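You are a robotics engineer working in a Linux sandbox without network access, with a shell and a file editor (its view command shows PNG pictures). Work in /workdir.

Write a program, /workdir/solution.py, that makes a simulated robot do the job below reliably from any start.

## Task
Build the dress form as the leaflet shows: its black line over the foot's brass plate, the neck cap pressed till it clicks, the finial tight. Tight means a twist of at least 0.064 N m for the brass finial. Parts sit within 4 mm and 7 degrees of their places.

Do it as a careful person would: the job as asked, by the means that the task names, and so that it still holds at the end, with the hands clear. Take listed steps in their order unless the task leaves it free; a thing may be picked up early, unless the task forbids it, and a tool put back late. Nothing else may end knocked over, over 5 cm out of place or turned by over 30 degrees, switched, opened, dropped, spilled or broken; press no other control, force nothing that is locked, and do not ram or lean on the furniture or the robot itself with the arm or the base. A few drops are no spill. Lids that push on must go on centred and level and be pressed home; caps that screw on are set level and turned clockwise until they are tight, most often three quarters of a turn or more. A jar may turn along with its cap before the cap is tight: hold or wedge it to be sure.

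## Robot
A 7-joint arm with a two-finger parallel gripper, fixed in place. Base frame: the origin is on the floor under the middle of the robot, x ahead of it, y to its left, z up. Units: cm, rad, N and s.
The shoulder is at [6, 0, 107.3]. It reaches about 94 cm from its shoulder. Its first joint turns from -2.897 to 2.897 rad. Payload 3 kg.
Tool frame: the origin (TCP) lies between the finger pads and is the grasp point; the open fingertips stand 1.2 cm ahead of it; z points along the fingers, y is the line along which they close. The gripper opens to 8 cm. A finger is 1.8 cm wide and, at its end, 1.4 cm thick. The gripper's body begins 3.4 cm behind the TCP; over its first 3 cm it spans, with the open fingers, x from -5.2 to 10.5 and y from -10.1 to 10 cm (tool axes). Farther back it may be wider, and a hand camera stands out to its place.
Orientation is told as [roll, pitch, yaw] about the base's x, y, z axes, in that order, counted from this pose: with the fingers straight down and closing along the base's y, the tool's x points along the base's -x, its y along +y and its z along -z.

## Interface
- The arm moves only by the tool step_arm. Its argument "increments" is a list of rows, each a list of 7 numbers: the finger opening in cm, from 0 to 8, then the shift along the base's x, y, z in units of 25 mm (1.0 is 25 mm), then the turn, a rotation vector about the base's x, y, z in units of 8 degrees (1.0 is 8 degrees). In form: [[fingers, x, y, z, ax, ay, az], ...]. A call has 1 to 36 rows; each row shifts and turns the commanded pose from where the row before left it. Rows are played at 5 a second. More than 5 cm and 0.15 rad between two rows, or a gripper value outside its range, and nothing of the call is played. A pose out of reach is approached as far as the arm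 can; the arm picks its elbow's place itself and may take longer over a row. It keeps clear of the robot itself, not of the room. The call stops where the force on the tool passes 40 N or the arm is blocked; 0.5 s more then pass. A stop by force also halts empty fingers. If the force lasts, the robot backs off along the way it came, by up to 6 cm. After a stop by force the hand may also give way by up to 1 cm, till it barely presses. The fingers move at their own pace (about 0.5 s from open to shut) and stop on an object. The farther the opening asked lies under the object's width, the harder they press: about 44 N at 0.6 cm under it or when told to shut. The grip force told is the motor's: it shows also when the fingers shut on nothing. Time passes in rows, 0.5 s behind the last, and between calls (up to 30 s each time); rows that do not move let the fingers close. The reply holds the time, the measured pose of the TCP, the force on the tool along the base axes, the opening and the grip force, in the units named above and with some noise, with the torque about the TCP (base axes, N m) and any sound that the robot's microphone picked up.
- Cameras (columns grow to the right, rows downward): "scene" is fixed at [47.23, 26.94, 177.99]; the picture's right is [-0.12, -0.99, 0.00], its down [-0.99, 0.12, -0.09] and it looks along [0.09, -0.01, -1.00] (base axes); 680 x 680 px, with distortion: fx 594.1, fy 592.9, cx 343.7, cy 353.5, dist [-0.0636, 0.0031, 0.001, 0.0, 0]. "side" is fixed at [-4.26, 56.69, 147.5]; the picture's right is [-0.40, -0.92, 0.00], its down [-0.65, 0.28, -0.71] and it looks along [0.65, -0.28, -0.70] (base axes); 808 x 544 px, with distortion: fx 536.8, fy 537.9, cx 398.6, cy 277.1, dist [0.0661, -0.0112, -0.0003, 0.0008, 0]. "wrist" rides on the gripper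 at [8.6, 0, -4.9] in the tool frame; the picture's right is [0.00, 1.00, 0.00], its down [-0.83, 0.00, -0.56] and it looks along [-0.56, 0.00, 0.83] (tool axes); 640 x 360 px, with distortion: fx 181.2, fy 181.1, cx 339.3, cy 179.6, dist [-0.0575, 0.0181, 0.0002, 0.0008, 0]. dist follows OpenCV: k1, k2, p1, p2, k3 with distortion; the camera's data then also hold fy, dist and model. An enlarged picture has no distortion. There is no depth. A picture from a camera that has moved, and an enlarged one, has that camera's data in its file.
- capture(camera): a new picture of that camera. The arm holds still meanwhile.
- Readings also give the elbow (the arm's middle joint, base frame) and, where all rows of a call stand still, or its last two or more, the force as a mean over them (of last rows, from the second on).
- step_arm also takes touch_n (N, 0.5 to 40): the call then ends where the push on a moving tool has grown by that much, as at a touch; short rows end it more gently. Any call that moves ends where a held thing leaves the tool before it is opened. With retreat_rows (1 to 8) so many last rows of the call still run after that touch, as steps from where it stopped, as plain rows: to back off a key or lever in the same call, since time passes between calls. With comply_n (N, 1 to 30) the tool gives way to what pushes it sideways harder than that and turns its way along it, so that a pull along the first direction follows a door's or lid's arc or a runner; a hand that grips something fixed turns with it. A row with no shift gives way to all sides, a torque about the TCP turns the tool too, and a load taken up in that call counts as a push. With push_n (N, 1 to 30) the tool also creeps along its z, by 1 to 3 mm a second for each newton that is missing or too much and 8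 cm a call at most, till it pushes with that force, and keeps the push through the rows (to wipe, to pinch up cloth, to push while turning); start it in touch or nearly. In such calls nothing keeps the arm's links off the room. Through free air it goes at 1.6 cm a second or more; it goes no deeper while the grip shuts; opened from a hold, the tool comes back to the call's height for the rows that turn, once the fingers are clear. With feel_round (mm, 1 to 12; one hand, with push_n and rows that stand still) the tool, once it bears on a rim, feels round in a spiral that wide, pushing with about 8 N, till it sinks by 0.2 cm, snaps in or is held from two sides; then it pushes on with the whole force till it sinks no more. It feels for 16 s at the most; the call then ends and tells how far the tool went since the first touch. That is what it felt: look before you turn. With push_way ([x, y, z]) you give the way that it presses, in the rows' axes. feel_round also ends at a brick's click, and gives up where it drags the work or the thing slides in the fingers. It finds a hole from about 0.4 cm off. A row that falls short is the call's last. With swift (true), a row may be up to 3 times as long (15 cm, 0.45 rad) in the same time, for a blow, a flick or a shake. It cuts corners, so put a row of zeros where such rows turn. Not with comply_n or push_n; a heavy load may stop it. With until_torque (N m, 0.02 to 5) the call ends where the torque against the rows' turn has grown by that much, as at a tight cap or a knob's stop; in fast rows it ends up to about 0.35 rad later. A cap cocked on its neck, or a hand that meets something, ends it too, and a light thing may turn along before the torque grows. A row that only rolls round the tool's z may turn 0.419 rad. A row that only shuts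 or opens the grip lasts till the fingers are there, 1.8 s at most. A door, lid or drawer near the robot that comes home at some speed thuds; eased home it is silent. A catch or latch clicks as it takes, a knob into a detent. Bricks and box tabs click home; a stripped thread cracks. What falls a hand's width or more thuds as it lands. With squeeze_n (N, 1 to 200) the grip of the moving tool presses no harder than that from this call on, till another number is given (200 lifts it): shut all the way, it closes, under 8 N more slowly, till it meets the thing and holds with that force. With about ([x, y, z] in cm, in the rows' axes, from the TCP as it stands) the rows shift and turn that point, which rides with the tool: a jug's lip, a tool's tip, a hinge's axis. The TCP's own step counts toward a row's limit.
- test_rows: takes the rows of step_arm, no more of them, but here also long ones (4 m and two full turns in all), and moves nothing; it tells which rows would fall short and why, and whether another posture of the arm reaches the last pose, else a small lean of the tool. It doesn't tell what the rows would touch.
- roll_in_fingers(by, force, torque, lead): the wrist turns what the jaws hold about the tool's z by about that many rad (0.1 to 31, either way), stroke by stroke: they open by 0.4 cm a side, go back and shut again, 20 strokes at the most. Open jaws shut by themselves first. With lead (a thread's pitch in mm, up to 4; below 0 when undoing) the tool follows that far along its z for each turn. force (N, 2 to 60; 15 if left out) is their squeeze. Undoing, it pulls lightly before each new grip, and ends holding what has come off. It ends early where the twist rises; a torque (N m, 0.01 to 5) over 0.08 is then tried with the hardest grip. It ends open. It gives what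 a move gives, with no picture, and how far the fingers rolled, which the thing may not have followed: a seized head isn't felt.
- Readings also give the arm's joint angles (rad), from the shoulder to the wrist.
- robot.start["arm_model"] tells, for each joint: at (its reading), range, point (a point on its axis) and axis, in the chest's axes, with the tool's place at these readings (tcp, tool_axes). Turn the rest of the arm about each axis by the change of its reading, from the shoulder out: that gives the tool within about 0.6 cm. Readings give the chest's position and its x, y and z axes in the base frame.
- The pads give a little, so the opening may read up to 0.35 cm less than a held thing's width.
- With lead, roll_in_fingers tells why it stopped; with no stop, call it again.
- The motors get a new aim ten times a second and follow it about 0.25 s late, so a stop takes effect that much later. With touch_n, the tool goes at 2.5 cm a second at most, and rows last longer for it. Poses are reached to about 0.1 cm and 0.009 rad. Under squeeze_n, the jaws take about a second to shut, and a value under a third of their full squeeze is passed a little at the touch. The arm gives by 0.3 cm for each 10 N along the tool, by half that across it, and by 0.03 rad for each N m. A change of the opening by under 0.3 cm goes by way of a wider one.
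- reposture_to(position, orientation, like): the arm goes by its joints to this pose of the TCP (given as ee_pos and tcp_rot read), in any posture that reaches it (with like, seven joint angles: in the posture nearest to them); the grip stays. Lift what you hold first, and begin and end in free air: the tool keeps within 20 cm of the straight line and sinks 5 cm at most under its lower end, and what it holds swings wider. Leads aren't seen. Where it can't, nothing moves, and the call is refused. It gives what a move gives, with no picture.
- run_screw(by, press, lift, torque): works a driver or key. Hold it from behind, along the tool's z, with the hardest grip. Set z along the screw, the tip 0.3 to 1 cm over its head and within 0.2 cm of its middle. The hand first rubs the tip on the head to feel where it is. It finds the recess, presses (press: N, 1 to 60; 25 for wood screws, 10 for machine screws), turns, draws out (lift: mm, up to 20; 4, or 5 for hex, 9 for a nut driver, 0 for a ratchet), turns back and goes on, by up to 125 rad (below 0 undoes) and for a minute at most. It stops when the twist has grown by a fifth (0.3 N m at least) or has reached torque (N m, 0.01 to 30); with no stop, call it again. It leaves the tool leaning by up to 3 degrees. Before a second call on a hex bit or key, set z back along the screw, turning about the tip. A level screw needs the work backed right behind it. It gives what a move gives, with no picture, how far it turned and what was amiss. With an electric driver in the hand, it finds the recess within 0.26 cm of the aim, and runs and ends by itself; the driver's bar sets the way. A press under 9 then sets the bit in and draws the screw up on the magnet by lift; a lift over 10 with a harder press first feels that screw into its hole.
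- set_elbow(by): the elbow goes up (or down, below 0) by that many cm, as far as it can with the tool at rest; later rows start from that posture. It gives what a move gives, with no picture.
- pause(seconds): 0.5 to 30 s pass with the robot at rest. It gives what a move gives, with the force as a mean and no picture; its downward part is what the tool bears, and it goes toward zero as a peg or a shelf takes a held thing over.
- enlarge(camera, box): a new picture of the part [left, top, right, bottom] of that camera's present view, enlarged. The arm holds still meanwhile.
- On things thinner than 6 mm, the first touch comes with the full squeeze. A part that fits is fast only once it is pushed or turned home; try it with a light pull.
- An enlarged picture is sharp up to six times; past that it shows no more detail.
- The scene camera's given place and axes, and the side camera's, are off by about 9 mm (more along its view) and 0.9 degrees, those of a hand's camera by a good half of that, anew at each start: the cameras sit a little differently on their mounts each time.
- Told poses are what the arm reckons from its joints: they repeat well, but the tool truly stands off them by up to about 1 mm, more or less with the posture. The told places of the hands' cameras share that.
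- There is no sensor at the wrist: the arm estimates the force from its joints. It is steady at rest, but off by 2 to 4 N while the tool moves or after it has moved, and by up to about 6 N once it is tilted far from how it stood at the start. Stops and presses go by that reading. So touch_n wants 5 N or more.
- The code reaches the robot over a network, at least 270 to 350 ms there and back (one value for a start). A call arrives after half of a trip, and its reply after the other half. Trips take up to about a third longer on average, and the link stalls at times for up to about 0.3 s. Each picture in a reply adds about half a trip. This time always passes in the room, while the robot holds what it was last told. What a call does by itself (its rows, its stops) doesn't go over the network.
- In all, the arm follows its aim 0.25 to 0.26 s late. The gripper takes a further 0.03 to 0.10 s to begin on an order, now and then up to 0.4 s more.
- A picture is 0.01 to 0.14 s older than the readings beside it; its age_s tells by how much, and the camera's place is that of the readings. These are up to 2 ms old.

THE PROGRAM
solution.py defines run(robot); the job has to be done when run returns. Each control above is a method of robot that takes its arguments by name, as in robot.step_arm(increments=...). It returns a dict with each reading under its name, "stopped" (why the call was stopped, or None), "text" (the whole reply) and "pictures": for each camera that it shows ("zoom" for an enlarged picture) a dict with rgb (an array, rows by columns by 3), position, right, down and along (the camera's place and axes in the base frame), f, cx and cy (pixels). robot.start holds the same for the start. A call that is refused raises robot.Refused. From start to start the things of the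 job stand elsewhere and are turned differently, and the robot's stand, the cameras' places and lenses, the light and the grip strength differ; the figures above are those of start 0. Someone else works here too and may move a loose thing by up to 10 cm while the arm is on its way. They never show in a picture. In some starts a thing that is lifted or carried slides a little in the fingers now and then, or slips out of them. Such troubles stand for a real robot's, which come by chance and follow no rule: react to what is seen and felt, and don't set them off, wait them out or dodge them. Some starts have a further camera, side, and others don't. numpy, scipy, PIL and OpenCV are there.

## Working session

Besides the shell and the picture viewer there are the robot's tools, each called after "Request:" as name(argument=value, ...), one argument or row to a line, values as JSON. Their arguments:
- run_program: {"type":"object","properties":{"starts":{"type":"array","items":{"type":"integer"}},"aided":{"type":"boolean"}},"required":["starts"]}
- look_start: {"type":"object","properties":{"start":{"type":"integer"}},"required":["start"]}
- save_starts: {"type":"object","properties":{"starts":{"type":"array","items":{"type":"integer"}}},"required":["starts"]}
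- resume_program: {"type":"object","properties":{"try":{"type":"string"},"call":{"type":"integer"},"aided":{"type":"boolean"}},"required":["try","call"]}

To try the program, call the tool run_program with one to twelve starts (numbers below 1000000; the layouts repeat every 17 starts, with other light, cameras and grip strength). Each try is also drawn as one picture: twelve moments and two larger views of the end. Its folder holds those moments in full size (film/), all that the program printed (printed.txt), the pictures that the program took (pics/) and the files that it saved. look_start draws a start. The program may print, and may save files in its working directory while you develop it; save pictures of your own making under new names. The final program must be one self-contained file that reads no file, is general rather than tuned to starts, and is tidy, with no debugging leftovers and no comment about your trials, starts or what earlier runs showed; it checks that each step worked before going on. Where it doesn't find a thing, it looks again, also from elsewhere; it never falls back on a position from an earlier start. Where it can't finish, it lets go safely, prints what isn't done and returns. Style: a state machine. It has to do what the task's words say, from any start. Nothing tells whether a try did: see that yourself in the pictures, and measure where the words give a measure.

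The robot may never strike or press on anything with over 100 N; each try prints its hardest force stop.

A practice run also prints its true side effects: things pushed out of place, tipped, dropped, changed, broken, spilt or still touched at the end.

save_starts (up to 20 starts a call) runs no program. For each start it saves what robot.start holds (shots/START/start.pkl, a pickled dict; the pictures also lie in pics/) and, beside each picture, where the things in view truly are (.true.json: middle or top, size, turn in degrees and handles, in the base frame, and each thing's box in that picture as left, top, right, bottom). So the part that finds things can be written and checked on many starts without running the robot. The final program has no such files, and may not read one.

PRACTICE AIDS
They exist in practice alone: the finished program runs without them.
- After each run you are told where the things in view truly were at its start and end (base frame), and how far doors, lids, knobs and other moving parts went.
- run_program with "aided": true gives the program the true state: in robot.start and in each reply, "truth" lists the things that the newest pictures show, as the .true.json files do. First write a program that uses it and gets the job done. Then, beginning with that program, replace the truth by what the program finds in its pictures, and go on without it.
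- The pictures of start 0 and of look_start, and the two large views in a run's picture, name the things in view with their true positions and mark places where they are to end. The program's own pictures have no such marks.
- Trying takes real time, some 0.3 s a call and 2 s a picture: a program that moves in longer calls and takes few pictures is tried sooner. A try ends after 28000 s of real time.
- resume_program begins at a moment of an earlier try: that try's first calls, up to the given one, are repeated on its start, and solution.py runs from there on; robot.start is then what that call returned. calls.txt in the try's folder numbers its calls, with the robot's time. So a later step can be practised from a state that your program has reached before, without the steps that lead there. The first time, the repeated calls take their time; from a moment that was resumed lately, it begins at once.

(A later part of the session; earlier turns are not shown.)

```bash
cd /workdir && cat -n src/h_states.py | sed -n 260,500p
```

```text
   260	            self.map.measure(FOOT, frame)
   261	            self.go_to_see(FOOT, frame, views[1:], distance)
   262	            views.append(self.view_of(FOOT, frame, 2))
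   263	            frame = upright(frame[:3, 3] * [1, 1, 0] + TABLE * EZ, plate_side(frame, views))
   264	            frame, hand.mount = calibrate(FOOT.shape, frame, views, hand.told_mount, hand.mount)
   265	        if support(FOOT.shape, frame, views).min() < PLAUSIBLE:
   266	            hand.mount = hand.told_mount
   267	            raise Setback("its views do not agree")
   268	        self.map.measure(FOOT, frame)
   269	        self.built, self.searches = [FOOT], 0
   270	        self.awkward = self.hemmed_in()
   271	        return State.CHOOSE
   272	
   273	    def choose(self):
   274	        if not self.built:
   275	            self.part = FOOT
   276	            return State.CALIBRATE if FOOT in self.map else State.SEEK
   277	        if self.next_part() is None:
   278	            return State.VERIFY
   279	        self.staging = bool(self.awkward)
   280	        self.part = self.awkward[0] if self.staging else self.next_part()
   281	        return State.INSPECT if self.part in self.map else State.SEEK
   282	
   283	    def inspect(self):
   284	        """Measures the part, and goes on by where it is: still to be fetched, to be fastened, or in its place."""
   285	        part, frame = self.part, self.map[self.part]
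   286	        if not self.examine(part, 2.5):
   287	            self.map.forget(part)
   288	            if self.searches:
   289	                self.false_finds.append(frame)
   290	            else:
   291	                self.last_place = frame[:3, 3]
   292	            if part is POST and not self.haunts[POST]:
   293	                self.map.forget(HOLDER)
   294	            raise Setback("it is not where it was thought to be")
   295	        self.searches, self.false_finds = 0, []
   296	        if part is not self.next_part() or not self.sits(part):
   297	            return State.PLAN
   298	        proud = self.map[part][2, 3] - self.seats(part)[0][2, 3]
   299	        if part is CAP and CAP not in self.fastened and (self.visits[State.PRESS, CAP] < 3 or proud > 0.1):
   300	            return State.PRESS
   301	        if part is FINIAL and (FINIAL not in self.fastened or proud > 0.25):
   302	            return State.SCREW
   303	        self.built.append(part)
   304	        return State.CHOOSE
   305	
   306	    def plan(self):
   307	        """Chooses a grip that takes the part to its seat, or else to a spot where it can be gripped anew."""
   308	        part, frame, room = self.part, self.map[self.part], self.room(self.part)
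   309	        if part is POST and is_down(frame):
   310	            self.staging = True
   311	            if frame[:3, 2] @ heading(azimuth_of(frame[:3, 3])) > 0:
   312	                frame = self.map.measured[POST] = frame @ POST_END_FOR_END
   313	        best, self.grip = np.inf, None
   314	        for staging in sorted({self.staging, True}):
   315	            detour = staging * (6 if part is POST else 2)
   316	            if best > detour + 2:
   317	                cost, grip = best_grip(room, part, frame, self.goals_for(part, staging), self.failed_grips)
   318	                if cost + detour < best:
   319	                    best, self.grip, self.staging = cost + detour, grip, staging
   320	        if self.grip is not None:
   321	            return State.GRASP
   322	        if part in self.awkward:
   323	            self.awkward.remove(part)
   324	        else:
   325	            gaps = {other: flat_distance(self.map[other][:3, 3], frame[:3, 3]) for other in PARTS
   326	                    if other in self.map and other not in [part, POST, *self.built]}
   327	            self.awkward = [other for other in sorted(gaps, key=gaps.get)[:1] if gaps[other] < 16]
   328	        return State.CHOOSE
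   329	
   330	    def grasp(self):
   331	        hand, part, grip, frame = self.hand, self.part, self.grip, self.map[self.part]
   332	        hand.asked = grip.opening
   333	        self.failed_grips.append(frame @ grip.tool)
   334	        self.travel(backed_off(frame @ grip.tool))
   335	        view = self.view_of(part, frame, 1.0)
   336	        frame = fit(part.shape, frame, [view], [0.05, 0.05, 0.03, 0.01, 0.01, 0.02], 0.15)
   337	        if support(part.shape, frame, [view])[0] < PLAUSIBLE:
   338	            self.failed_grips.pop()
   339	            raise Setback("it is no longer where it was measured")
   340	        tool = frame @ grip.tool
   341	        hand.move([backed_off(tool, 3.0)])
   342	        if hand.creep(tool, -tool[:3, 2], 0.25) and np.linalg.norm((hand.tool - tool)[:3, 3]) > 0.3:
   343	            raise Setback("the fingers met something")
   344	        self.clasp()
   345	        self.holding, self.failed_grips = True, []
   346	        self.haunts[part] = [self.seats(part)[0], frame] * 2
   347	        self.map.forget(part)
   348	        hand.move([shifted(hand.tool, (ENTRY[part] + 1.5) * EZ)], 0.8)
   349	        return State.CARRY
   350	
   351	    def carry(self):
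   352	        self.look_in_hand()
   353	        cost, self.goal = best_release(self.room(), self.grip, self.goals_for(self.part, self.staging)(self.grip))
   354	        if cost == np.inf:
   355	            self.staging = True
   356	            return State.CARRY
   357	        self.travel(arrival(self.goal @ self.grip.tool))
   358	        return State.PUT_ASIDE if self.staging else State.SEAT
   359	
   360	    def put_aside(self):
   361	        self.look_in_hand()
   362	        tool = self.goal @ self.grip.tool
   363	        self.hand.move([shifted(tool, 4 * EZ), shifted(tool, 1.0 * EZ)], 1.5)
   364	        if not self.hand.creep(shifted(tool, -1.2 * EZ)):
   365	            raise Setback("the board was not felt")
   366	        self.release()
   367	        self.awkward = [part for part in self.awkward if part is not self.part]
   368	        return State.CHOOSE
   369	
   370	    def seat(self):
   371	        hand, part, base = self.hand, self.part, self.base()
   372	        self.look_in_hand()
   373	        view = self.view_of(base, self.map[base], 1.0)
   374	        frame = fit(base.shape, self.map[base], [view], [0.15, 0.15, 0.01, 0.003, 0.003, 0.02], 0.2)
   375	        if support(base.shape, frame, [view])[0] < PLAUSIBLE:
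   376	            return State.REFIND
   377	        self.map.measured[base] = frame
   378	        self.goal = min(self.seats(part), key=lambda seat: angle_between(seat, self.goal))
   379	        tool = self.goal @ self.grip.tool
   380	        resting, hover = shifted(tool, PROUD.get(part, 0) * EZ), shifted(tool, (ENTRY[part] + 0.35) * EZ)
   381	        hand.move([shifted(hover, 2.5 * EZ)])
   382	        hand.close_in(hover)
   383	        hand.clicked = False
   384	        hand.creep(shifted(resting, -0.5 * EZ))
   385	        for options in ({}, {"feel_round": 4}):
   386	            if hand.tool[2, 3] > resting[2, 3] + 0.17 and self.still_held():
   387	                hand.press(10, **options)
   388	        if hand.tool[2, 3] > resting[2, 3] + 0.17 or not self.still_held():
   389	            if self.still_held() and self.visits[State.SEAT, part] % 3 == 0:
   390	                self.staging = True
   391	                self.doubt_top()
   392	            raise Setback("it did not go onto its seat")
   393	        self.release()
   394	        return State.INSPECT
   395	
   396	    def refind(self):
   397	        """The form's top is not where it was measured: the form has been moved, or has lost that part."""
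   398	        base, before = self.base(), self.map[self.base()]
   399	        if self.examine(base, 11) and abs((self.map[base] - before)[2, 3]) < 0.5:
   400	            spin = wrap(base.turns * (yaw_of(self.map[base]) - yaw_of(before))) / max(base.turns, 1)
   401	            twist = np.r_[(self.map[base] - before)[:2, 3], 0, 0, 0, spin if abs(spin) > 6 * DEG else 0]
   402	            self.map.measured.update({thing: twisted(self.map[thing], twist, before[:3, 3]) for thing in self.built if thing is not base})
   403	        elif base is FOOT:
   404	            raise Setback("the foot is not to be seen")
   405	        else:
   406	            self.built.remove(base)
   407	            self.staging = True
   408	        return State.CARRY
   409	
   410	    def press(self):
   411	        """Presses on the cap with the fingertips, on both sides of its stud."""
   412	        tool = self.reach_over(CAP, 3.2, 1.1)
   413	        if not self.hand.creep(shifted(tool, -1.2 * EZ)):
   414	            raise Setback("it was not felt")
   415	        for force in (24, 30):
   416	            self.hand.press(force)
   417	            if self.hand.clicked:
   418	                self.fastened.add(CAP)
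   419	                break
   420	        self.hand.move([backed_off(tool)], 1.5)
   421	        return State.INSPECT
   422	
   423	    def screw(self):
   424	        tool = self.reach_over(FINIAL, 1.7, 4.5)
   425	        for _ in range(8):
   426	            tight = self.hand.screw(8, self.TIGHT)
   427	            tool[2, 3] = self.hand.tool[2, 3]
   428	            if tight:
   429	                self.fastened.add(FINIAL)
   430	                break
   431	            self.hand.move([tool])
   432	        self.release()
   433	        return State.INSPECT
   434	
   435	    def verify(self):
   436	        """Measures how far each oval part of the finished form is turned from the brass plate."""
   437	        views, keyed = [], [SHOULDER, BUST, WAIST, HIP, PLATE]
   438	        for _ in range(2):
   439	            self.go_to_see(BUST, self.map[BUST], views, 20)
   440	            views.append(self.hand.look(np.concatenate([apply(self.map[part], part.shape.cloud) for part in keyed]), 0.5))
   441	        for part in keyed:
   442	            self.map.measured[part] = turned_in_form(part, self.map.places(), views)
   443	        self.straight = max(abs(self.misturn(part)) for part in keyed) < 4 * DEG
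   444	        return State.FINISH if self.straight else State.STRAIGHTEN
   445	
   446	    def straighten(self):
   447	        """Tightening winds up the play of all joints; dying swings of the cap leave each near its middle."""
   448	        self.reach_over(CAP, 1.5, 5.0)
   449	        self.clasp()
   450	        start, misturn = self.hand.tool, self.misturn(SHOULDER)
   451	        for swing in (13, -10, 7, -4.5, 2, 0):
   452	            self.hand.move([pose(start[:3, 3], turn((swing * DEG - misturn) * EZ) @ start[:3, :3])])
   453	        self.release()
   454	        return State.VERIFY
   455	
   456	    def recover(self):
   457	        """Gets the hand clear, and goes on with the part if it is still held, or else from the start of its step."""
   458	        if self.still_held():
   459	            self.hand.move([shifted(self.hand.tool, 3 * EZ)], 1.0)
   460	            return State.CARRY
   461	        if self.holding:
   462	            self.holding, self.last_place = False, self.hand.tool[:3, 3]
   463	            self.doubt_top()
   464	        self.hand.open(max(self.hand.opening, self.grip.opening if self.grip else 0))
   465	        if self.hand.tool[2, 3] < OVER_ALL - 1:
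   466	            self.hand.play(between(self.hand.tool, backed_off(self.hand.tool), 1.5))
   467	        return State.CHOOSE
   468	
   469	    def give_up(self):
   470	        """Tells what is not done, and sets a held part down: on a free spot if it can, else where it is."""
   471	        undone = [f"the {part.name}" for part in PARTS if part not in self.built]
   472	        print("Not done:", ", ".join(undone + ["the black line over the brass plate"]))
   473	        if self.still_held():
   474	            cost, goal = best_release(self.room(), self.grip, self.goals_for(self.part, True)(self.grip))
   475	            if cost < np.inf:
   476	                with contextlib.suppress(Setback):
   477	                    self.travel(shifted(goal @ self.grip.tool, 4 * EZ))
   478	            self.hand.creep(shifted(self.hand.tool, (TABLE - self.hand.tool[2, 3]) * EZ))
   479	            self.release()
   480	        self.holding = False
   481	        return State.FINISH
   482	
   483	    def finish(self):
   484	        self.go_high(azimuth_of(self.hand.tool[:3, 3]), 35)
   485	        if self.straight:
   486	            print("The dress form is built.")
   487	        return State.END
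   488	
   489	
   490	def run(robot):
   491	    builder, state = Builder(robot), State.START
   492	    while state is not State.END:
   493	        state = builder.step(state)
```

```bash
cd /workdir && cat src/a_head.py src/c_parts.py src/g_hand.py
```

```text
"""Builds the dress form.

Every part is found by fitting its shape to the edges in camera pictures: roughly in the scene camera,
then closely in the wrist camera. A state machine fetches the parts in the leaflet's order, seats them,
tightens the finial and turns the form back so that its black line stands over the brass plate.
Lengths are in cm, angles in rad, poses are 4 x 4 matrices in the base frame.
"""
import collections
import contextlib
import enum
import functools
import itertools

import cv2
import numpy as np
from scipy.spatial import ConvexHull, cKDTree
from scipy.spatial.transform import Rotation

DEG = np.pi / 180
EX, EY, EZ = np.eye(3)
ARM_ROOT = np.array([6.0, 0.0, 107.3])


# ---------------------------------------------------------------- poses

def unit(v):
    return v / np.maximum(np.linalg.norm(v, axis=-1, keepdims=True), 1e-12)


def wrap(angle):
    return (angle + np.pi) % (2 * np.pi) - np.pi


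def turn(vector):
    return cv2.Rodrigues(np.asarray(vector, float))[0]


def turn_vector(rot):
    return Rotation.from_matrix(rot).as_rotvec()


def pose(position=(0, 0, 0), rot=np.eye(3)):
    result = np.eye(4)
    result[:3, :3], result[:3, 3] = rot, position
    return result


def upright(position, yaw=0.0):
    return pose(position, turn(yaw * EZ))


def inverse(frame):
    return pose(-frame[:3, :3].T @ frame[:3, 3], frame[:3, :3].T)


def apply(frame, points):
    return np.asarray(points, float) @ frame[:3, :3].T + frame[:3, 3]


def shifted(frame, shift):
    return pose(frame[:3, 3] + shift, frame[:3, :3])


def twisted(frame, twist, centre):
    """The frame turned by twist[3:] about a point, then shifted by twist[:3]."""
    rot = turn(twist[3:])
    return pose(centre + rot @ (frame[:3, 3] - centre) + twist[:3], rot @ frame[:3, :3])


def yaw_of(frame):
    return np.arctan2(frame[1, 0] - frame[0, 1], frame[0, 0] + frame[1, 1])


def tilt_of(frame):
    return np.arccos(np.clip(frame[2, 2], -1, 1))


def is_down(frame):
    """Whether a thing in this pose has fallen over."""
    return tilt_of(frame) > 40 * DEG


def angle_between(a, b):
    return np.linalg.norm(turn_vector(a[:3, :3] @ b[:3, :3].T))


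def heading(angle):
    return np.array([np.cos(angle), np.sin(angle), 0.0])


def azimuth_of(point):
    return np.arctan2(point[1] - ARM_ROOT[1], point[0] - ARM_ROOT[0])


def around_root(azimuth, radius, height):
    return ARM_ROOT * [1, 1, 0] + radius * heading(azimuth) + height * EZ


def flat_distance(a, b):
    return np.hypot(a[0] - b[0], a[1] - b[1])

# ---------------------------------------------------------------- the parts
# Each part's frame lies in its underside, on the form's axis, with x along the oval and the front at -y.

TABLE = 74.0
BOARD_TOP = 0.8
OVAL = 2.3


def tenon(z, half_x=1.165, half_y=0.777, height=1.93):
    return Block([-half_x, -half_y, z], [half_x, half_y, z + height], rooted=True)


def front_line(loft):
    """The corners of the line down the front of a loft."""
    return np.array([(0, y - b - 0.02, z) for z, _, b, y in loft.rings])


def section_shape(lofts, others):
    marks = []
    for corners, side in itertools.product(map(front_line, lofts), (-0.1, 0.1)):
        for lower, upper in zip(corners, corners[1:]):
            normal = unit(np.cross(EX, upper - lower))
            marks.append(edge_line(lower + side * EX, upper + side * EX, normal, normal))
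    return Shape(lofts + others, marks)


def rim(radius, z):
    """A circle that shows from above."""
    edges = Loft([(z - 1, radius), (z, radius)], sharp=(-1,)).edges
    edges[:, 2] = EZ
    return edges


def flat_box(half_x, half_y, z):
    return np.array([[-half_x, -half_y, z], [half_x, -half_y, z], [half_x, half_y, z], [-half_x, half_y, z]])


HIP_BODY = Loft([(0, 4.60, 3.11, 0.09), (1.2, 4.67, 3.20, 0.135), (2.4, 4.66, 3.22, 0.16), (3.6, 4.345, 3.04, 0.11),
            (4.79, 3.895, 2.75, 0.04)], power=OVAL)
WAIST_BODY = Loft([(0, 3.90, 2.755, 0.035), (0.92, 3.56, 2.53, 0), (1.84, 3.24, 2.30, -0.03), (2.76, 3.15, 2.26, -0.05),
              (3.68, 3.33, 2.38, -0.08), (4.6, 3.54, 2.49, -0.15)], power=OVAL)
BUST_BODY = Loft([(0, 3.55, 2.46, -0.13), (1.05, 3.85, 2.79, -0.32), (2.1, 3.96, 3.05, -0.46), (3.15, 4.20, 3.0, -0.30),
             (4.2, 4.33, 2.81, -0.095)], power=OVAL)
SHOULDER_BODY = Loft([(0, 4.33, 2.825, -0.10), (0.8, 4.6, 2.62, 0), (1.6, 4.8, 2.39, 0.07), (2.1, 4.735, 2.16, 0.08),
                 (2.6, 4.33, 1.94, 0.09), (3.1, 3.29, 1.68, 0.10), (3.6, 1.865, 1.43, 0.09), (4.0, 1.33, 1.35, 0.045)],
                sharp=(0,), power=OVAL)
NECK = Loft([(4.0, 1.3), (4.6, 1.31), (5.79, 1.285)], sharp=(-1,))

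PINE = (-0.3, 0.07, 0.02)
WHITE, SLATE, IRON = (0.25, -0.2, -0.42), (-0.42, -0.3, -0.56), (-0.64, -0.22, -0.47)
RED, WALNUT, LINEN, BRASS = (-0.25, 0.77, 0.41), (-0.45, 0.14, 0.02), (0.08, -0.1, -0.155), (-0.5, 0.13, 0.98)


class Thing:
    """A kind of thing on the table.

    colour is told against the table's; turns is how often the shape repeats in a full turn, 0 if it is round;
    seat is its height over the foot's underside in the finished form.
    """

    def __init__(self, name, shape, colour, turns, seat=0.0):
        self.name, self.shape, self.colour = name, shape, np.float32(colour)
        self.turns, self.seat = turns, seat
        self.line = np.concatenate([front_line(s) for s in shape.solids if s.skin is not None]) if colour is LINEN else None

    def yaws(self, rot):
        """Yaws that cover all the ways in which the thing can look in this orientation."""
        turns = self.turns if rot[2, 2] > 0.99 else 1
        return np.arange(0, 2 * np.pi / turns - 1e-6, min(1.2 / self.shape.radius, 15 * DEG)) if turns else np.zeros(1)

    def resting(self, rot, spot, height):
        """The pose with this orientation whose middle is over the spot and whose lowest point is at that height."""
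        low = ((self.shape.cloud - self.shape.middle) @ rot[2]).min()
        return pose(np.array([spot[0], spot[1], height - low]) - rot @ self.shape.middle, rot)

    def lying(self):
        """The orientations, other than upright, in which the thing can rest."""
        if self not in PARTS or self is CUSHION:
            return []
        count = np.arange(600) + 0.5
        ups = np.array([np.sin(b) * heading(a) + np.cos(b) * EZ for a, b in zip(2.39996 * count, np.arccos(1 - count / 300))])
        if not self.turns:
            ups = np.array([np.sin(b) * EX + np.cos(b) * EZ for b in np.linspace(0, np.pi, 61)])
        heights = -(ups @ (self.shape.cloud - self.shape.cloud.mean(axis=0)).T).min(axis=1)
        lowest = np.where(ups @ ups.T > np.cos(20 * DEG), heights, np.inf).min(axis=1)
        ups = ups[(heights <= lowest) & (ups[:, 2] < 0.85) & ((ups[:, 1] >= 0) | (self.turns != 2))]
        return [turn(unit(np.cross(up, EZ) + 1e-9 * EY) * np.arccos(up[2])) for up in ups]


FOOT = Thing("foot", Shape(
    [Loft([(0, 5.75), (0.46, 5.75), (1.0, 3.37)], sharp=(0,)), Loft([(1.0, 3.37), (2.36, 3.37)], sharp=(-1,)),
     Block([-1.5, -3.55, 1.45], [1.5, -2.9, 2.21])], [edge_loop(flat_box(0.61, 0.457, 2.36), EZ)]), IRON, 1)
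CUSHION = Thing("pin cushion", Shape(
    [Loft([(0, 2.35), (0.34, 2.71), (0.95, 2.88), (1.48, 2.71), (1.83, 2.23)], sharp=(), bore=1.38)],
    [rim(1.02, 1.44), rim(1.38, 1.83)]), RED, 0, 2.4)
POST = Thing("post", Shape(
    [Block([-0.576, -0.4, 0], [0.576, 0.4, 1.6]), tenon(7.8, 0.576, 0.4, 1.57),
     Loft([(1.6, 0.88), (3.77, 0.88), (4.2, 0.63), (4.7, 0.83), (5.2, 0.63), (5.63, 0.88), (7.8, 0.88)])]),
    WALNUT, 2, 0.8)
PLATE = Thing("oval plate", Shape(
    [Loft([(0, 4.42, 2.92), (0.15, 4.57, 3.08), (0.82, 4.57, 3.08), (0.97, 4.42, 2.92)], sharp=(), power=OVAL),
     tenon(0.97)]), WALNUT, 2, 8.6)
HIP = Thing("hip section", section_shape([HIP_BODY], [tenon(4.79)]), LINEN, 1, 9.55)
WAIST = Thing("waist section", section_shape([WAIST_BODY], [tenon(4.6)]), LINEN, 1, 14.33)
BUST = Thing("bust section", section_shape([BUST_BODY], [tenon(4.2)]), LINEN, 1, 18.93)
SHOULDER = Thing("shoulder section", section_shape(
    [SHOULDER_BODY, NECK], [Loft([(5.79, 0.49), (6.39, 0.49), (6.575, 0.38)], sharp=(0,))]), LINEN, 1, 23.12)
CAP = Thing("neck cap", Shape(
    [Loft([(0, 1.385), (0.57, 1.44), (1.06, 1.44), (1.41, 1.2)]), Loft([(1.41, 0.29), (2.12, 0.29), (2.3, 0.19)], sharp=(0,))]),
    WALNUT, 0, 28.9)
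FINIAL = Thing("finial", Shape(
    [Loft([(0, 0.77), (0.1, 0.775), (0.5, 0.575), (0.72, 0.85), (1.21, 1.09), (1.98, 1.135), (2.58, 0.79)])]),
    BRASS, 0, 30.3)
PARTS = [CUSHION, POST, PLATE, HIP, WAIST, BUST, SHOULDER, CAP, FINIAL]

BOARDS = [Thing("board", Shape([Block([-14.5, -14.5, 0], [14.5, 14.5, BOARD_TOP])], spacing=1.0), SLATE, 4) for _ in range(2)]
HOLDER = Thing("holder", Shape([Block([-2, -2, -0.1], [2, 2, 1.6])]), PINE, 4)
POST_IN_HOLDER = Thing("post in its holder", Shape(HOLDER.shape.solids + POST.shape.solids), PINE, 2)
LEAFLET = Thing("leaflet", Shape([Block([-21, -0.1, -15.2], [21, 0.1, 15.2])], spacing=1.5), WHITE, 1)
LEAFLET_LEAN = turn(-29.5 * DEG * EX)
POST_END_FOR_END = pose(2 * POST.shape.middle, turn(np.pi * EX))


class Hold:
    """A place to grip a part.

    widths are those along x and y, or one if it is round; floor is the fingertips' lowest height;
    swing is how many degrees the fingers may slant from the part's axis.
    """

    def __init__(self, widths, floor, swing=84, cost=0.0):
        self.widths, self.floor, self.swing, self.cost = widths, floor, swing, cost


HOLDS = {
    CUSHION: [Hold([5.7], 0.05)],
    POST: [Hold([1.15, 0.8], 7.8), Hold([1.76], 5.5, 108, cost=1.0)],
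    PLATE: [Hold([2.33, 1.55], 0.97)],
    HIP: [Hold([2.33, 1.55], 4.79)],
    WAIST: [Hold([2.33, 1.55], 4.6)],
    BUST: [Hold([2.33, 1.55], 4.2)],
    SHOULDER: [Hold([2.6], 3.95)],
    CAP: [Hold([2.85], 0.0, 168)],
    FINIAL: [Hold([2.25], 0.35, 168)],
}
ENTRY = {CUSHION: 0.3, POST: 3.5, PLATE: 1.6, HIP: 1.95, WAIST: 1.95, BUST: 1.95, SHOULDER: 1.95, CAP: 0.8, FINIAL: 0.9}
PROUD = {CAP: 0.2, FINIAL: 0.6}


# ---------------------------------------------------------------- the hand

class Setback(Exception):
    """A step did not work out."""


class Hand:
    """The gripper on its arm, with the wrist camera."""

    def __init__(self, robot):
        self.robot, self.arm, self.asked, self.clicked = robot, Arm(robot.start), 8.0, False
        self.note(robot.start)
        self.lens = robot.capture(camera="wrist")["pictures"]["wrist"]
        self.mount = self.told_mount = inverse(self.tool) @ told_camera(self.lens)

    def note(self, reply):
        """Takes in a reply's readings and tells why its call was stopped, if it was."""
        self.tool = pose(reply["ee_pos"], Rotation.from_euler("xyz", reply["tcp_rot"]).as_matrix() @ DOWN)
        self.opening, self.joints = reply["opening"], np.array(reply["joint angles"])
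        self.listen(reply)
        return reply["stopped"]

    def listen(self, reply):
        self.clicked |= any(sound in str(reply.get("heard")) for sound in ("snap", "click"))

    def play(self, tools, rest=0, **options):
        """Goes through the poses, then rests for some rows. Tells why it was stopped, if it was."""
        steps = [np.r_[(b - a)[:3, 3] / 2.5, turn_vector(b[:3, :3] @ a[:3, :3].T) / (8 * DEG)]
                 for a, b in zip([self.tool] + tools, tools)] + [np.zeros(6)] * rest
        rows = [[float(np.clip(self.asked, 0, 8)), *step.tolist()] for step in steps]
        for first in range(0, len(rows), 36):
            stopped = self.note(self.robot.step_arm(increments=rows[first:first + 36], **options))
            if stopped:
                return stopped
        return None

    def go(self, tools):
        """Goes through the poses, and makes up for what it then lacks of the last."""
        for _ in range(3):
            stopped = self.play(tools, rest=1)
            if stopped:
                raise Setback(f"the arm was stopped: {stopped}")
            if not tools or (np.linalg.norm((self.tool - tools[-1])[:3, 3]) < 0.5 and angle_between(self.tool, tools[-1]) < 0.04):
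                return
            tools = between(self.tool, tools[-1], 1.5)
        raise Setback("the arm fell short")

    def move(self, stops, step=3.0):
        self.go(through([self.tool] + stops, step))

    def cruise(self, stops):
        """Goes through free air. The arm lets its elbow stray, so it goes in legs and sets the elbow upright between them."""
        tools = through([self.tool] + stops)
        while tools:
            count = max(self.arm.rows_upright(self.joints, tools), 1)
            self.go(tools[:count])
            tools = tools[count:]
            upright_joints = self.arm.solve([self.tool])[0][0]
            if np.abs(self.joints - upright_joints).max() > (0.1 if tools else 0.2):
                angles = Rotation.from_matrix(self.tool[:3, :3] @ DOWN).as_euler("xyz")
                with contextlib.suppress(self.robot.Refused):
                    if self.note(self.robot.reposture_to(position=self.tool[:3, 3].tolist(), orientation=angles.tolist(),
                                                         like=upright_joints.tolist())):
                        raise Setback("the arm was stopped while it set its elbow")

    def close_in(self, goal, way=EZ):
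        """Comes to a pose from one side in shrinking steps, each of which corrects the one before."""
        for length in (1.2, 0.5, 0.2, 0):
            self.move([shifted(goal, length * way)], 1.5)

    def creep(self, goal, way=EZ, step=0.12):
        """Goes slowly along a straight line that ends at the goal. Tells whether it touched something before."""
        lengths = np.arange(0, (self.tool - goal)[:3, 3] @ way - step / 2, step)[::-1]
        return bool(self.play([shifted(goal, length * way) for length in lengths], touch_n=6))

    def open(self, width):
        self.asked = width
        self.play([], rest=3)

    def shut(self, force):
        self.asked = 0.0
        self.play([], rest=6, squeeze_n=force)

    def press(self, force, **options):
        self.play([], rest=10, push_n=force, push_way=[0, 0, -1], **options)

    def screw(self, angle, torque):
        """Rolls what is between the fingers clockwise. Tells whether the twist rose to the torque."""
        stopped = self.note(self.robot.roll_in_fingers(by=angle, force=15, torque=torque, lead=1.0))
        self.asked = self.opening
        return "torque" in str(stopped)

    def enlarge(self, box):
        reply = self.robot.enlarge(camera="wrist", box=[int(side) for side in box])
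        self.listen(reply)
        picture = reply["pictures"]["zoom"]
        return picture, told_camera(picture) @ inverse(self.told_mount)

    def look(self, points, margin):
        """An enlarged view of these points and a margin round them."""
        local = apply(inverse(self.tool @ self.mount), points)
        depth = np.maximum(local[:, 2:], 3)
        square = ((local[:, :2] / depth) ** 2).sum(axis=1, keepdims=True).clip(max=3)
        (k1, k2), f, size = self.lens["dist"][:2], self.lens["f"], np.array(self.lens["rgb"].shape[1::-1])
        pixels = [self.lens["cx"], self.lens["cy"]] + f * local[:, :2] / depth * (1 + k1 * square + k2 * square ** 2)
        low, high = (np.clip(end, 0, size) for end in (pixels.min(axis=0), pixels.max(axis=0)))
        half = np.maximum((high - low) / 2 + f * margin / depth.mean(), size / 12)
        picture, tool = self.enlarge([*np.maximum((low + high) / 2 - half, 0), *np.minimum((low + high) / 2 + half, size)])
        view = View(picture, tool @ self.mount, tool)
        view.covers.append((Shape([Block(*block) for block in finger_blocks(self.opening, 0.9)]), tool))
        return view


class Map:
    """Where things are: as measured closely, or as the scene camera saw them, set right by those seen both ways."""

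    def __init__(self):
        self.seen, self.measured, self.pairs = {}, {}, {}

    def __contains__(self, thing):
        return thing in self.measured or thing in self.seen

    def __getitem__(self, thing):
        return self.measured[thing] if thing in self.measured else shifted(self.seen[thing], self.error(self.seen[thing]))

    def places(self, *without):
        return {thing: self[thing] for thing in {**self.seen, **self.measured} if thing not in without}

    def error(self, frame):
        """What the scene camera is off by at this pose, by the shift, turn and scale that fit the pairs best."""
        if not self.pairs:
            return np.zeros(3)
        seen, measured = np.transpose(list(self.pairs.values()))
        spread, errors = seen - seen.mean(), measured - seen
        slope = spread.conj() @ errors / (spread.conj() @ spread + 400)
        error = errors.mean() + slope * (complex(*frame[:2, 3]) - seen.mean())
        return np.array([error.real, error.imag, 0])

    def as_seen(self, frame):
        return shifted(frame, -self.error(frame))

    def measure(self, thing, frame):
        if thing in self.seen and (not self.pairs or flat_distance(self[thing][:3, 3], frame[:3, 3]) < 1.5):
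            self.pairs[thing] = [complex(*apply(place, thing.shape.middle)[:2]) for place in (self.seen[thing], frame)]
        else:
            self.seen.pop(thing, None)
        self.measured[thing] = frame

    def forget(self, thing):
        self.seen.pop(thing, None)
        self.measured.pop(thing, None)
```

```bash
cd /workdir && cat src/d_fit.py src/z_dev.py ed.py rep.py t12.py t16.py t18.py
```

```text
# ---------------------------------------------------------------- fitting shapes to pictures

class View:
    """An undistorted picture with its camera: x to the right, y down, z along the view."""
    FAINT = 0.016

    def __init__(self, picture, camera=None, tool=None):
        self.rgb = picture["rgb"]
        self.f, self.centre = picture["f"], np.array([picture["cx"], picture["cy"]])
        self.size = np.array(self.rgb.shape[1::-1])
        self.camera, self.tool = told_camera(picture) if camera is None else camera, tool
        self.covers = []
        logs = np.log(cv2.GaussianBlur(self.rgb.astype(np.float32), (0, 0), 0.8) + 25)
        self.tones = logs @ np.float32([[1 / 3, 1.5, 0.75], [1 / 3, -1.5, 0.75], [1 / 3, 0, -1.5]])

    @property
    def eye(self):
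        return self.camera[:3, 3]

    def project(self, points):
        local = (np.asarray(points, float) - self.eye) @ self.camera[:3, :3]
        return self.centre + self.f * local[..., :2] / np.maximum(local[..., 2:], 1e-3)

    def ground(self, pixels, height):
        """Where the rays of these pixels meet a level plane."""
        local = (np.asarray(pixels, float) - self.centre) / self.f
        rays = np.concatenate([local, np.ones_like(local[..., :1])], axis=-1) @ self.camera[:3, :3].T
        return self.eye + rays * (height - self.eye[2]) / np.minimum(rays[..., 2:], -1e-3)

    def shows(self, pixels, margin=3):
        return np.all((pixels > margin) & (pixels < self.size - 1 - margin), axis=-1)

    def scale(self, point):
        """Pixels to the cm at this point."""
        return self.f / max((point - self.eye) @ self.camera[:3, 2], 1.0)

    def sample(self, image, pixels):
        pixels = np.asarray(pixels, np.float32)
        return cv2.remap(image, pixels[..., 0], pixels[..., 1], cv2.INTER_LINEAR, borderMode=cv2.BORDER_REPLICATE)

    def hidden(self, points, shape, frame):
        result = np.zeros(len(points), bool)
        for cover, place in [(shape, frame)] + self.covers:
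            back = inverse(place)
            result |= cover.hides(apply(back, points), apply(back, self.eye))
        return result

    def outline(self, shape, frame, spacing=5.0):
        """The shape's visible edges, evenly spaced: points, pixels and the edges' normals in the picture.

        Also gives their share in all the edges that face the camera.
        """
        points, normals = shape.outline(apply(inverse(frame), self.eye))
        points, normals = apply(frame, points), normals @ frame[:3, :3].T
        pixels, across = self.project(points), unit(normals @ self.camera[:3, :2])
        cells = np.floor(pixels / spacing) @ [4, 40960] + np.round(np.arctan2(*across.T) * 4 / np.pi) % 4
        spaced = np.unique(cells, return_index=True)[1]
        keep = spaced[self.shows(pixels[spaced])]
        keep = keep[~self.hidden(points[keep], shape, frame)]
        return points[keep], pixels[keep], across[keep], len(keep) / max(len(spaced), 1)

    def edges_near(self, pixels, across, width):
        """Edges met along the normals: their distances in pixels and strengths from 0 to 1, a row a point.

        Sharp edges count more than the soft ones of shadows.
        """
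        reach = int(2.5 * width) + 5
        steps = np.arange(-reach, reach + 1.0)
        line = pixels[:, None] + steps[:, None] * across[:, None]
        side = 1.5 * across[:, None, ::-1] * [1, -1]
        left, middle, right = (self.sample(self.tones, line + k * side) for k in (-1, 0, 1))
        mean = (left + middle + right) / 3
        change = (mean[:, 2:] - mean[:, :-2]) / 2
        slope = np.linalg.norm(change, axis=-1)
        slanting = np.linalg.norm((right - left)[:, 4:-4], axis=-1) / 3
        before, here, after = slope[:, 2:-4], slope[:, 3:-3], slope[:, 4:-2]
        peak = (here >= before) & (here > after) & (here > 2 * slanting)
        fraction = 0.5 * (before - after) / np.minimum(before - 2 * here + after, -1e-9)
        flanks = ((change[:, :-6] + change[:, 6:]) * change[:, 3:-3]).sum(axis=-1) / (2 * here + 1e-9)
        sharp = np.maximum(here - np.maximum(flanks, 0), 0)
        strength = sharp ** 2 / (sharp ** 2 + self.FAINT ** 2)
        return steps[4:-4] + np.where(peak, fraction, 0), np.where(peak, strength, 0)

    def motion(self, points, across, centre):
        """How far the edges move along their normals, in pixels, for each part of a twist about centre."""
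        local = (points - self.eye) @ self.camera[:3, :3]
        depth = local[:, 2:]
        slopes = np.hstack([across, -(across * local[:, :2]).sum(axis=1, keepdims=True) / depth]) * self.f / depth
        slopes = slopes @ self.camera[:3, :3].T
        return np.hstack([slopes, np.cross(points - centre, slopes)])


def told_camera(picture):
    axes = np.column_stack([picture["right"], picture["down"], picture["along"]])
    return pose(picture["position"], Rotation.from_matrix(axes).as_matrix())


def match(distances, strengths, predicted, width):
    """For each point the likeliest of its edges: the distance to it and a weight."""
    likely = strengths * np.exp(-0.5 * ((distances - predicted[:, None]) / np.reshape(width, (-1, 1))) ** 2)
    rows, best = np.arange(len(likely)), likely.argmax(axis=1)
    return distances[rows, best], likely[rows, best]


def support(shape, frame, views, tolerance=0.05, due=0.35):
    """How well each view's edges bear out this pose, from 0 to 1; less if less than the due share of it is in sight."""
    result = []
    for view in views:
        _, pixels, across, share = view.outline(shape, frame)
        width = max(tolerance * view.scale(frame[:3, 3]), 1.2)
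        result.append(match(*view.edges_near(pixels, across, width), np.zeros(len(pixels)), width)[1].mean()
                      * min(share / due, 1) if len(pixels) >= 12 else 0.0)
    return np.array(result)


def narrowing_widths(view, frame, error):
    """Search widths in pixels, from one that spans this error down to the finest."""
    scale = view.scale(frame[:3, 3])
    widest, finest = max(error * scale, 2.0), max(0.03 * scale, 1.2)
    return [*np.geomspace(widest, finest, int(np.log2(widest / finest)) + 2), finest]


def fit(shape, frame, views, slack, error, pivot=None):
    """Moves the shape, from a pose that is off by about error, till its edges meet those in the views.

    slack tells how far it may move: three lengths and three angles along and about the axes of the pivot,
    which by default are the shape's own, through its middle.
    """
    back = inverse(frame)
    pivot = frame @ pose(shape.middle) if pivot is None else pivot
    axes = np.kron(np.eye(2), pivot[:3, :3])
    stiffness = axes @ np.diag(np.asarray(slack, float) ** -2) @ axes.T
    for width in narrowing_widths(views[0], frame, error):
        centre = apply(frame @ back, pivot[:3, 3])
        found = []
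        for view in views:
            points, pixels, across, _ = view.outline(shape, frame)
            if len(points):
                found.append((view.motion(points, across, centre), *view.edges_near(pixels, across, width)))
        if not found:
            break
        motion, distances, strengths = (np.concatenate(column) for column in zip(*found))
        strayed = np.concatenate([centre - pivot[:3, 3], turn_vector((frame @ back)[:3, :3])])
        twist = np.zeros(6)
        for narrowing in (1.0, 0.85, 0.7, 0.6):
            wanted, weight = match(distances, strengths, motion @ twist, width * narrowing)
            weighted = motion.T * weight / (4 * width ** 2)
            twist = np.linalg.solve(weighted @ motion + stiffness, weighted @ wanted - stiffness @ strayed)
        frame = twisted(frame, twist, centre)
    return frame


def calibrate(shape, frame, views, told, mount):
    """Fits a level thing on the table together with the wrist camera's mount, which lies near the told one."""
    stiffness = np.array([3, 3, 0.05, 0.002, 0.002, 1] + [0.6] * 3 + [0.012] * 3) ** -2.0
    for width in narrowing_widths(views[-1], frame, 0.8) + [1.5] * 2:
        error = inverse(told) @ mount
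        strayed = np.r_[0, 0, frame[2, 3] - TABLE, np.cross(EZ, frame[:3, 2]), error[:3, 3], turn_vector(error[:3, :3])]
        matrix, wanted = np.diag(stiffness), -stiffness * strayed
        for view in views:
            points, pixels, across, _ = view.outline(shape, frame)
            distances, weight = match(*view.edges_near(pixels, across, width), np.zeros(len(points)), width)
            motion = np.hstack([view.motion(points, across, frame[:3, 3]),
                                -view.motion(points, across, view.eye) @ np.kron(np.eye(2), view.camera[:3, :3])])
            weighted = motion.T * weight / (4 * width ** 2)
            matrix, wanted = matrix + weighted @ motion, wanted + weighted @ distances
        change = np.linalg.solve(matrix, wanted)
        frame, mount = twisted(frame, change[:6], frame[:3, 3]), mount @ pose(change[6:9], turn(change[9:]))
        for view in views:
            view.camera = view.tool @ mount
    return frame, mount


# ================================================================ DEV ONLY
import pickle as _pk, time as _tm, base64 as _b64, os as _os
np.set_printoptions(precision=2, suppress=True, linewidth=200)
_NAMES={'dress form foot':FOOT,'pin cushion':CUSHION,'turned post':POST,'oval plate':PLATE,'hip section':HIP,'waist section':WAIST,'bust section':BUST,'shoulder section':SHOULDER,'neck cap':CAP,'brass finial':FINIAL}
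_ALL=[FOOT,*PARTS,HOLDER,LEAFLET,*BOARDS,POST_IN_HOLDER]
_D=dict(calls=0,truth={},clock=0,log=[],views=[],states={})
_RESUME=None; _LIMIT=1100; _DROPS={}
#DROPS
#RESUME
def _log(*a):
    _D['log'].append(' '.join(str(x) for x in a))
class _Robot:
    def __init__(s,r): s.r=r; s.start=r.start; s.Refused=r.Refused
    def __getattr__(s,n):
        def f(**kw):
            slip=False
            if n=='step_arm' and _D.get('drop') is not None:
                rows=kw['increments']; k=_D['drop']
                if k<len(rows)-1:
                    rows=rows[:k+3][:30]; rows=rows+[[0.]*7]*(k+3-len(rows))
                    kw['increments']=rows[:k]+[[min(_D['width']+1.2,8)]+r[1:] for r in rows[k:]]+[[min(_D['width']+1.2,8)]+[0.]*6]*2+[[0.]*7]*5; slip=True; _D['drop']=None
                else: _D['drop']=k-(len(rows)-1)
            rep=getattr(s.r,n)(**kw)
            if slip: rep=dict(rep,stopped='FORCED DROP'); _log('FORCED DROP')
            _D['calls']+=1; _D['clock']=rep.get('clock',_D['clock']); _D['reply']=rep
            for t in rep.get('truth') or []:
                if t['name'] in _NAMES: _D['truth'][_NAMES[t['name']]]=t
            opts={k:v for k,v in kw.items() if k not in('increments','box','camera','push_way','position','orientation','like')}
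            if n!='enlarge' and n!='capture' and (opts or rep.get('stopped') or rep.get('heard') or 'leant' in rep['text']):
                extra=[l for l in rep['text'].split('\n') if not l.startswith(('clock','ee_pos','tcp_rot','contact','wrist_t','opening','gripper','joint','elbow','chest','mean','truth','hardest','joints'))]
                _log('     #%d'%_D['calls'],n,opts,rep['ee_pos'],'F',rep['contact_force'],'open',rep['opening'],' | '.join(extra)[:300])
            if 'joint angles' in rep: _D['q']=rep['joint angles']; _D.setdefault('qs',[]).append((_D['calls'],rep['ee_pos'],rep['tcp_rot'],rep['joint angles'],rep['elbow'],rep['text']))
            return rep
        return f
def _err(thing,frame):
    t=_D['truth'].get(thing)
    if t is None: return ''
    c=apply(frame,(thing.shape.low+thing.shape.high)/2)
    y=wrap(thing.turns*(yaw_of(frame)-t['yaw']*DEG))/max(thing.turns,1)/DEG
    return 'err %s yaw %.1f tilt %.1f/%s'%(c-t['centre'],y,tilt_of(frame)/DEG,t['tilt'])
def _keep(tag,thing,frame,view):
    ok,jpg=cv2.imencode('.jpg',view.rgb[:,:,::-1],[1,93])
    _D['views'].append(dict(tag=tag,call=_D['calls'],thing=_ALL.index(thing),frame=frame,jpg=jpg,f=view.f,centre=view.centre,camera=view.camera,tool=view.tool,
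        covers=[([i for i,t in enumerate(_ALL) if t.shape is sh] or [(b.low,b.high) for b in sh.solids],fr) for sh,fr in view.covers],truth=_D['truth'].get(thing)))
_recognise=recognise
def recognise(thing,rough,views,reach):
    t=_tm.process_time(); s,f=_recognise(thing,rough,views,reach)
    _log('   recognise',thing.name,'%.2f'%s,support(thing.shape,f,views),'moved',(f-rough)[:3,3],_err(thing,f),'cpu %.1f'%(_tm.process_time()-t)); _keep('rec',thing,f,views[0]); return s,f
_rightway=rightway
def rightway(thing,frame,views):
    f,m=_rightway(thing,frame,views); _log('   rightway %.2f'%m,_err(thing,f)); return f,m
_in_hand=in_hand
def in_hand(thing,expected,view):
    s,h=_in_hand(thing,expected,view); d=h@inverse(expected)
    _log('   in_hand %.2f'%s,'shift',apply(h,thing.shape.middle)-apply(expected,thing.shape.middle),'turn',turn_vector(d[:3,:3])/DEG,_err(thing,view.tool@h)); _keep('hand',thing,view.tool@h,view); return s,h
_calibrate=calibrate
def calibrate(shape,frame,views,told,mount):
    f,m=_calibrate(shape,frame,views,told,mount); e=inverse(told)@m
    _log('   calib',e[:3,3],turn_vector(e[:3,:3])/DEG,support(shape,f,views),_err(FOOT,f)); _keep('cal',FOOT,f,views[-1]); return f,m
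_fit=fit
def fit(shape,frame,views,slack,error,pivot=None):
    f=_fit(shape,frame,views,slack,error,pivot)
    import sys
    who=sys._getframe(1).f_code.co_name
    if who in('grasp','seat','turned_in_form'):
        thing=[t for t in _ALL if t.shape is shape][0]
        _log('   fit',who,thing.name,support(shape,f,views),'moved',(f-frame)[:3,3],'%.1f'%(wrap(yaw_of(f)-yaw_of(frame))/DEG),_err(thing,f))
        for v in views: _keep(who,thing,f,v)
    return f
_creep=Hand.creep
def _c(self,goal,way=EZ,step=0.12):
    a=(self.tool-goal)[:3,3]; r=_creep(self,goal,way,step); _log('   creep from',a,'to',(self.tool-goal)[:3,3],'turn',turn_vector(self.tool[:3,:3]@goal[:3,:3].T)/DEG); return r
Hand.creep=_c
_locate=Overview.locate
def _l(self,things):
    r=_locate(self,things)
    for t in things: _log('   located',t.name,*(() if t not in r else (r[t][:3,3],'tilt %.0f'%(tilt_of(r[t])/DEG),_err(POST if t is POST_IN_HOLDER else t,r[t]))))
    cv2.imwrite('overview_%d.jpg'%_D['calls'],self.view.rgb[:,:,::-1])
    return r
Overview.locate=_l
class _P(_pk.Pickler):
    def persistent_id(s,o): return _ALL.index(o) if isinstance(o,Thing) else o.name if isinstance(o,State) else None
class _U(_pk.Unpickler):
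    def persistent_load(s,i): return State[i] if isinstance(i,str) else _ALL[i]
def _dump(b,state):
    import io; f=io.BytesIO()
    d={k:v for k,v in vars(b).items() if k not in('robot','hand','arm','map','grip')}
    _P(f).dump((state.name,d,{k:v for k,v in vars(b.hand).items() if k not in('robot','lens','arm')},vars(b.hand.arm),vars(b.map),b.grip and vars(b.grip))); return f.getvalue()
def run(robot):
    import io,traceback,builtins
    robot=_Robot(robot); global print
    def print(*a): builtins.print(*a); _log('PRINT',*a)
    if _RESUME:
        name,d,h,a,m,g=_U(io.BytesIO(_b64.b64decode(_RESUME[1]))).load()
        b=Builder.__new__(Builder); vars(b).update(d); b.robot=robot; b.hand=Hand(robot); vars(b.hand).update(h); vars(b.hand.arm).update(a); b.map=Map(); vars(b.map).update(m)
        b.grip=g and Grip(g['tool'],g['width'],g['cost']); state=State[name]; _D['calls']=_RESUME[0]+1
    else: b,state=Builder(robot),State.START
    t0=_tm.time(); _rng=np.random.default_rng(int(abs(robot.start['pictures']['scene']['position'][0])*100) if not _RESUME else 0)
    try:
        while state is not State.END and _D['calls']<_LIMIT:
            try: _D['states'][_D['calls']]=_dump(b,state)
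            except Exception as e: _log('dump failed',e)
            q=np.array(_D.get('q',[0]*7)); dq=q-b.hand.arm.solve([b.hand.tool])[0][0]
            _log('== #%d t=%.0f real %.0f'%(_D['calls'],_D['clock'],_tm.time()-t0),state.name,b.part.name,'staging' if b.staging else '','j3 %.2f dq %.2f'%(q[2],np.abs(dq).max()),
                 'grip pitch %.0f cost %.1f'%(np.arctan2(b.grip.tool[2,0],-b.grip.tool[2,2])/DEG,b.grip.cost) if state is State.GRASP else 'lean %.0f'%(tilt_of(b.goal)/DEG) if state is State.PUT_ASIDE else '')
            _D['drop']=None
            if state is State.CARRY and b.visits[state,b.part]==0 and b.holding and _rng.random()<_DROPS.get(b.part.name[:3],0): _D['drop']=int(_rng.integers(0,9)); _D['width']=b.grip.width
            state=b.step(state)
    except Exception: print(traceback.format_exc())
    if _D['truth'] and FOOT in _D['truth']:
        F=_D['truth'][FOOT]
        _log('TRUE yaws',[(t.name[:4],round(wrap(t.turns*(v['yaw']-F['yaw'])*DEG)/t.turns/DEG)) for t,v in _D['truth'].items() if t.turns])
    open('log.txt','w').write('\n'.join(_D['log'])); _pk.dump((_D['views'],_D['states'],_D.get('qs')),open('dev.pkl','wb'))
    print('real %.0f s, clock %.0f, calls %d'%(_tm.time()-t0,_D['clock'],_D['calls']))
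def sub(path, old, new):
    path='/workdir/src/'+path; s=open(path).read()
    assert s.count(old)==1, (s.count(old),path,old)
    open(path,'w').write(s.replace(old,new))
def block(path, start, end, new):
    path='/workdir/src/'+path; s=open(path).read()
    a=s.index(start); b=s.index(end,a) if end else len(s)
    open(path,'w').write(s[:a]+new+s[b:])
from solution import *
import solution as S, pickle, io, types
def restore(run,call):
    V,st,qs=_load(run)
    name,d,h,a,m,g=S._U(io.BytesIO(st[call])).load()
    b=Builder.__new__(Builder); vars(b).update(d); b.hand=Hand.__new__(Hand); vars(b.hand).update(h); b.hand.arm=Arm.__new__(Arm); vars(b.hand.arm).update(a); b.map=Map(); vars(b.map).update(m)
    b.grip=g and Grip(g['tool'],g['width'],g['cost']); return b,name,qs
import functools
@functools.lru_cache(2)
def _load(run): return pickle.load(open('runs/%s/dev.pkl'%run,'rb'))
from data import *
import time
st=pickle.load(open('shots/7/start.pkl','rb')); arm=Arm(st)
W=pickle.load(open('worlds.pkl','rb'))
def world(k):
    w=W[k]; pl={t:w[n] for n,t in TH.items()}; pl[LEAFLET]=w['leaflet']; pl[HOLDER]=w['post']; pl.update(zip(BOARDS,w['boards'])); return pl
if __name__=='__main__':
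  for k in sorted(W):
    pl=world(k); line=[]; t0=time.time(); F=pl[FOOT]
    for p in PARTS:
        room=Room(arm,{t:f for t,f in pl.items() if t is not p})
        goals=[F@upright([0,0,p.seat],y) for y in np.arange(0,2*np.pi-.01,2*np.pi/(p.turns or 24))]
        c,g=best_grip(room,p,pl[p],lambda g:goals)
        nv=len(room.viewpoints(apply(pl[p],p.shape.middle),11,None))
        line.append('%s:'%p.name[:4]+('NONE' if g is None else '%.1f/%d'%(c,np.round(np.arcsin(g.tool[2,0])/DEG)))+'(%d)'%nv)
        pl[p]=goals[0]
    print(k,' '.join(line),round(time.time()-t0),flush=True)
from t12 import *
import sys,types
rng=np.random.default_rng(int(sys.argv[1]))
for p in PARTS: print(p.name,[int(tilt_of(r)/DEG) for r in p.lying()],end='; ')
print()
def settle(p,g):
    c=p.shape.cloud-p.shape.cloud.mean(0); rot=g[:3,:3]
    for _ in range(200):
        cands=[rot]+[turn(2*DEG*heading(a))@rot for a in np.arange(12)*np.pi/6]
        h=[-(c@r[2]).min() for r in cands]; i=int(np.argmin(h))
        if i==0: break
        rot=cands[i]
    if tilt_of(rot)<5*DEG: rot=turn(yaw_of(rot)*EZ)
    return p.resting(rot,apply(g,p.shape.middle),TABLE+BOARD_TOP)
cases=[(p,r) for p in PARTS for r in p.lying()]
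for p,rot in cases:
  line=[]
  for rep in range(int(sys.argv[2])):
    k=int(rng.integers(17)); pl=world(k); F=pl[FOOT]
    b=Builder.__new__(Builder); b.hand=types.SimpleNamespace(arm=arm); b.map=Map(); b.built=[FOOT]; b.awkward=[]; b.failed_grips=[]; b.part=p
    for q in PARTS[:PARTS.index(p)]: pl[q]=F@upright([0,0,q.seat]); b.built.append(q)
    src=pl.pop(p)[:3,3]
    for _ in range(100):
        u=rng.random(); spot=src*u+F[:3,3]*(1-u)+rng.normal(0,3,3)
        onb=any((np.abs(apply(inverse(pl[B]),spot)[:2])<14.5).all() for B in BOARDS)
        fr=p.resting(turn(rng.random()*7*EZ)@rot,spot,TABLE+BOARD_TOP*onb)
        if Room(arm,{t:f for t,f in pl.items() if t not in BOARDS}).tree.query(apply(fr,p.shape.cloud))[0].min()>0.5: break
    b.map.measured=dict(pl); out=''; t0=time.time(); b.map.measured[p]=fr
    for it in range(6):
        b.staging=bool(b.awkward); b.part=b.awkward[0] if b.staging else p
        s=b.plan()
        if s is not State.GRASP:
            out+='N '
            if not b.awkward: out+='FAIL(r%.0f)'%flat_distance(spot,ARM_ROOT); break
            continue
        g=b.grip; pitch=np.arctan2(g.tool[2,0],-g.tool[2,2])/DEG
        if not b.staging: out+='seat%.0f'%pitch; break
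        q=b.part; b.map.forget(q)
        c,goal=best_release(b.room(),g,b.goals_for(q,True)(g)); b.map.measured[q]=settle(q,goal)
        out+='%sg%.0f/l%.0f>%.0f '%('' if q is p else '['+q.name[:4]+']',pitch,tilt_of(goal)/DEG,tilt_of(b.map[q])/DEG); b.awkward=[]
    line.append(out+'(%.0fs)'%(time.time()-t0))
  print(p.name[:5],int(tilt_of(rot)/DEG),np.round(rot[2],1),' | '.join(line),flush=True)
from t12 import *
import sys,types
rng=np.random.default_rng(int(sys.argv[1]))
def case(p,rot):
    k=int(rng.integers(17)); pl=world(k); F=pl[FOOT]
    b=Builder.__new__(Builder); b.hand=types.SimpleNamespace(arm=arm); b.map=Map(); b.built=[FOOT]; b.awkward=[]; b.failed_grips=[]; b.part=p
    for q in PARTS[:PARTS.index(p)]: pl[q]=F@upright([0,0,q.seat]); b.built.append(q)
    src=pl.pop(p)[:3,3]
    for _ in range(100):
        u=rng.random(); spot=src*u+F[:3,3]*(1-u)+rng.normal(0,3,3)
        onb=any((np.abs(apply(inverse(pl[B]),spot)[:2])<14.5).all() for B in BOARDS)
        fr=p.resting(turn(rng.random()*7*EZ)@rot,spot,TABLE+BOARD_TOP*onb)
        if Room(arm,{t:f for t,f in pl.items() if t not in BOARDS}).tree.query(apply(fr,p.shape.cloud))[0].min()>0.5: break
    b.map.measured=dict(pl); room=b.room(); b.map.measured[p]=fr
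    gs=sorted(grips_of(p,fr),key=lambda g:g.cost); out=[]
    for g in gs[:5]:
        load=apply(inverse(g.tool),p.shape.cloud); t=fr@g.tool
        gaps,j,spare=room.gaps([t,backed_off(t),cleared(backed_off(t)),cleared(t,load)],g.opening)
        out.append('p%.0f gap%.2f sp%.2f seat %.1f stage %.1f'%(np.arctan2(g.tool[2,0],-g.tool[2,2])/DEG,gaps.min(),spare.min(),best_release(room,g,b.seats(p))[0],best_release(room,g,b.goals_for(p,True)(g))[0]))
    print(p.name[:5],k,'onb',onb,'dform %.0f'%flat_distance(spot,F[:3,3]),'r %.0f'%flat_distance(spot,ARM_ROOT),len(gs),len(b.spare_spots(p)),' | '.join(out))
for p,i in ((CAP,0),(POST,1),(HIP,1),(WAIST,3)):
    for _ in range(6): case(p,p.lying()[i])
```

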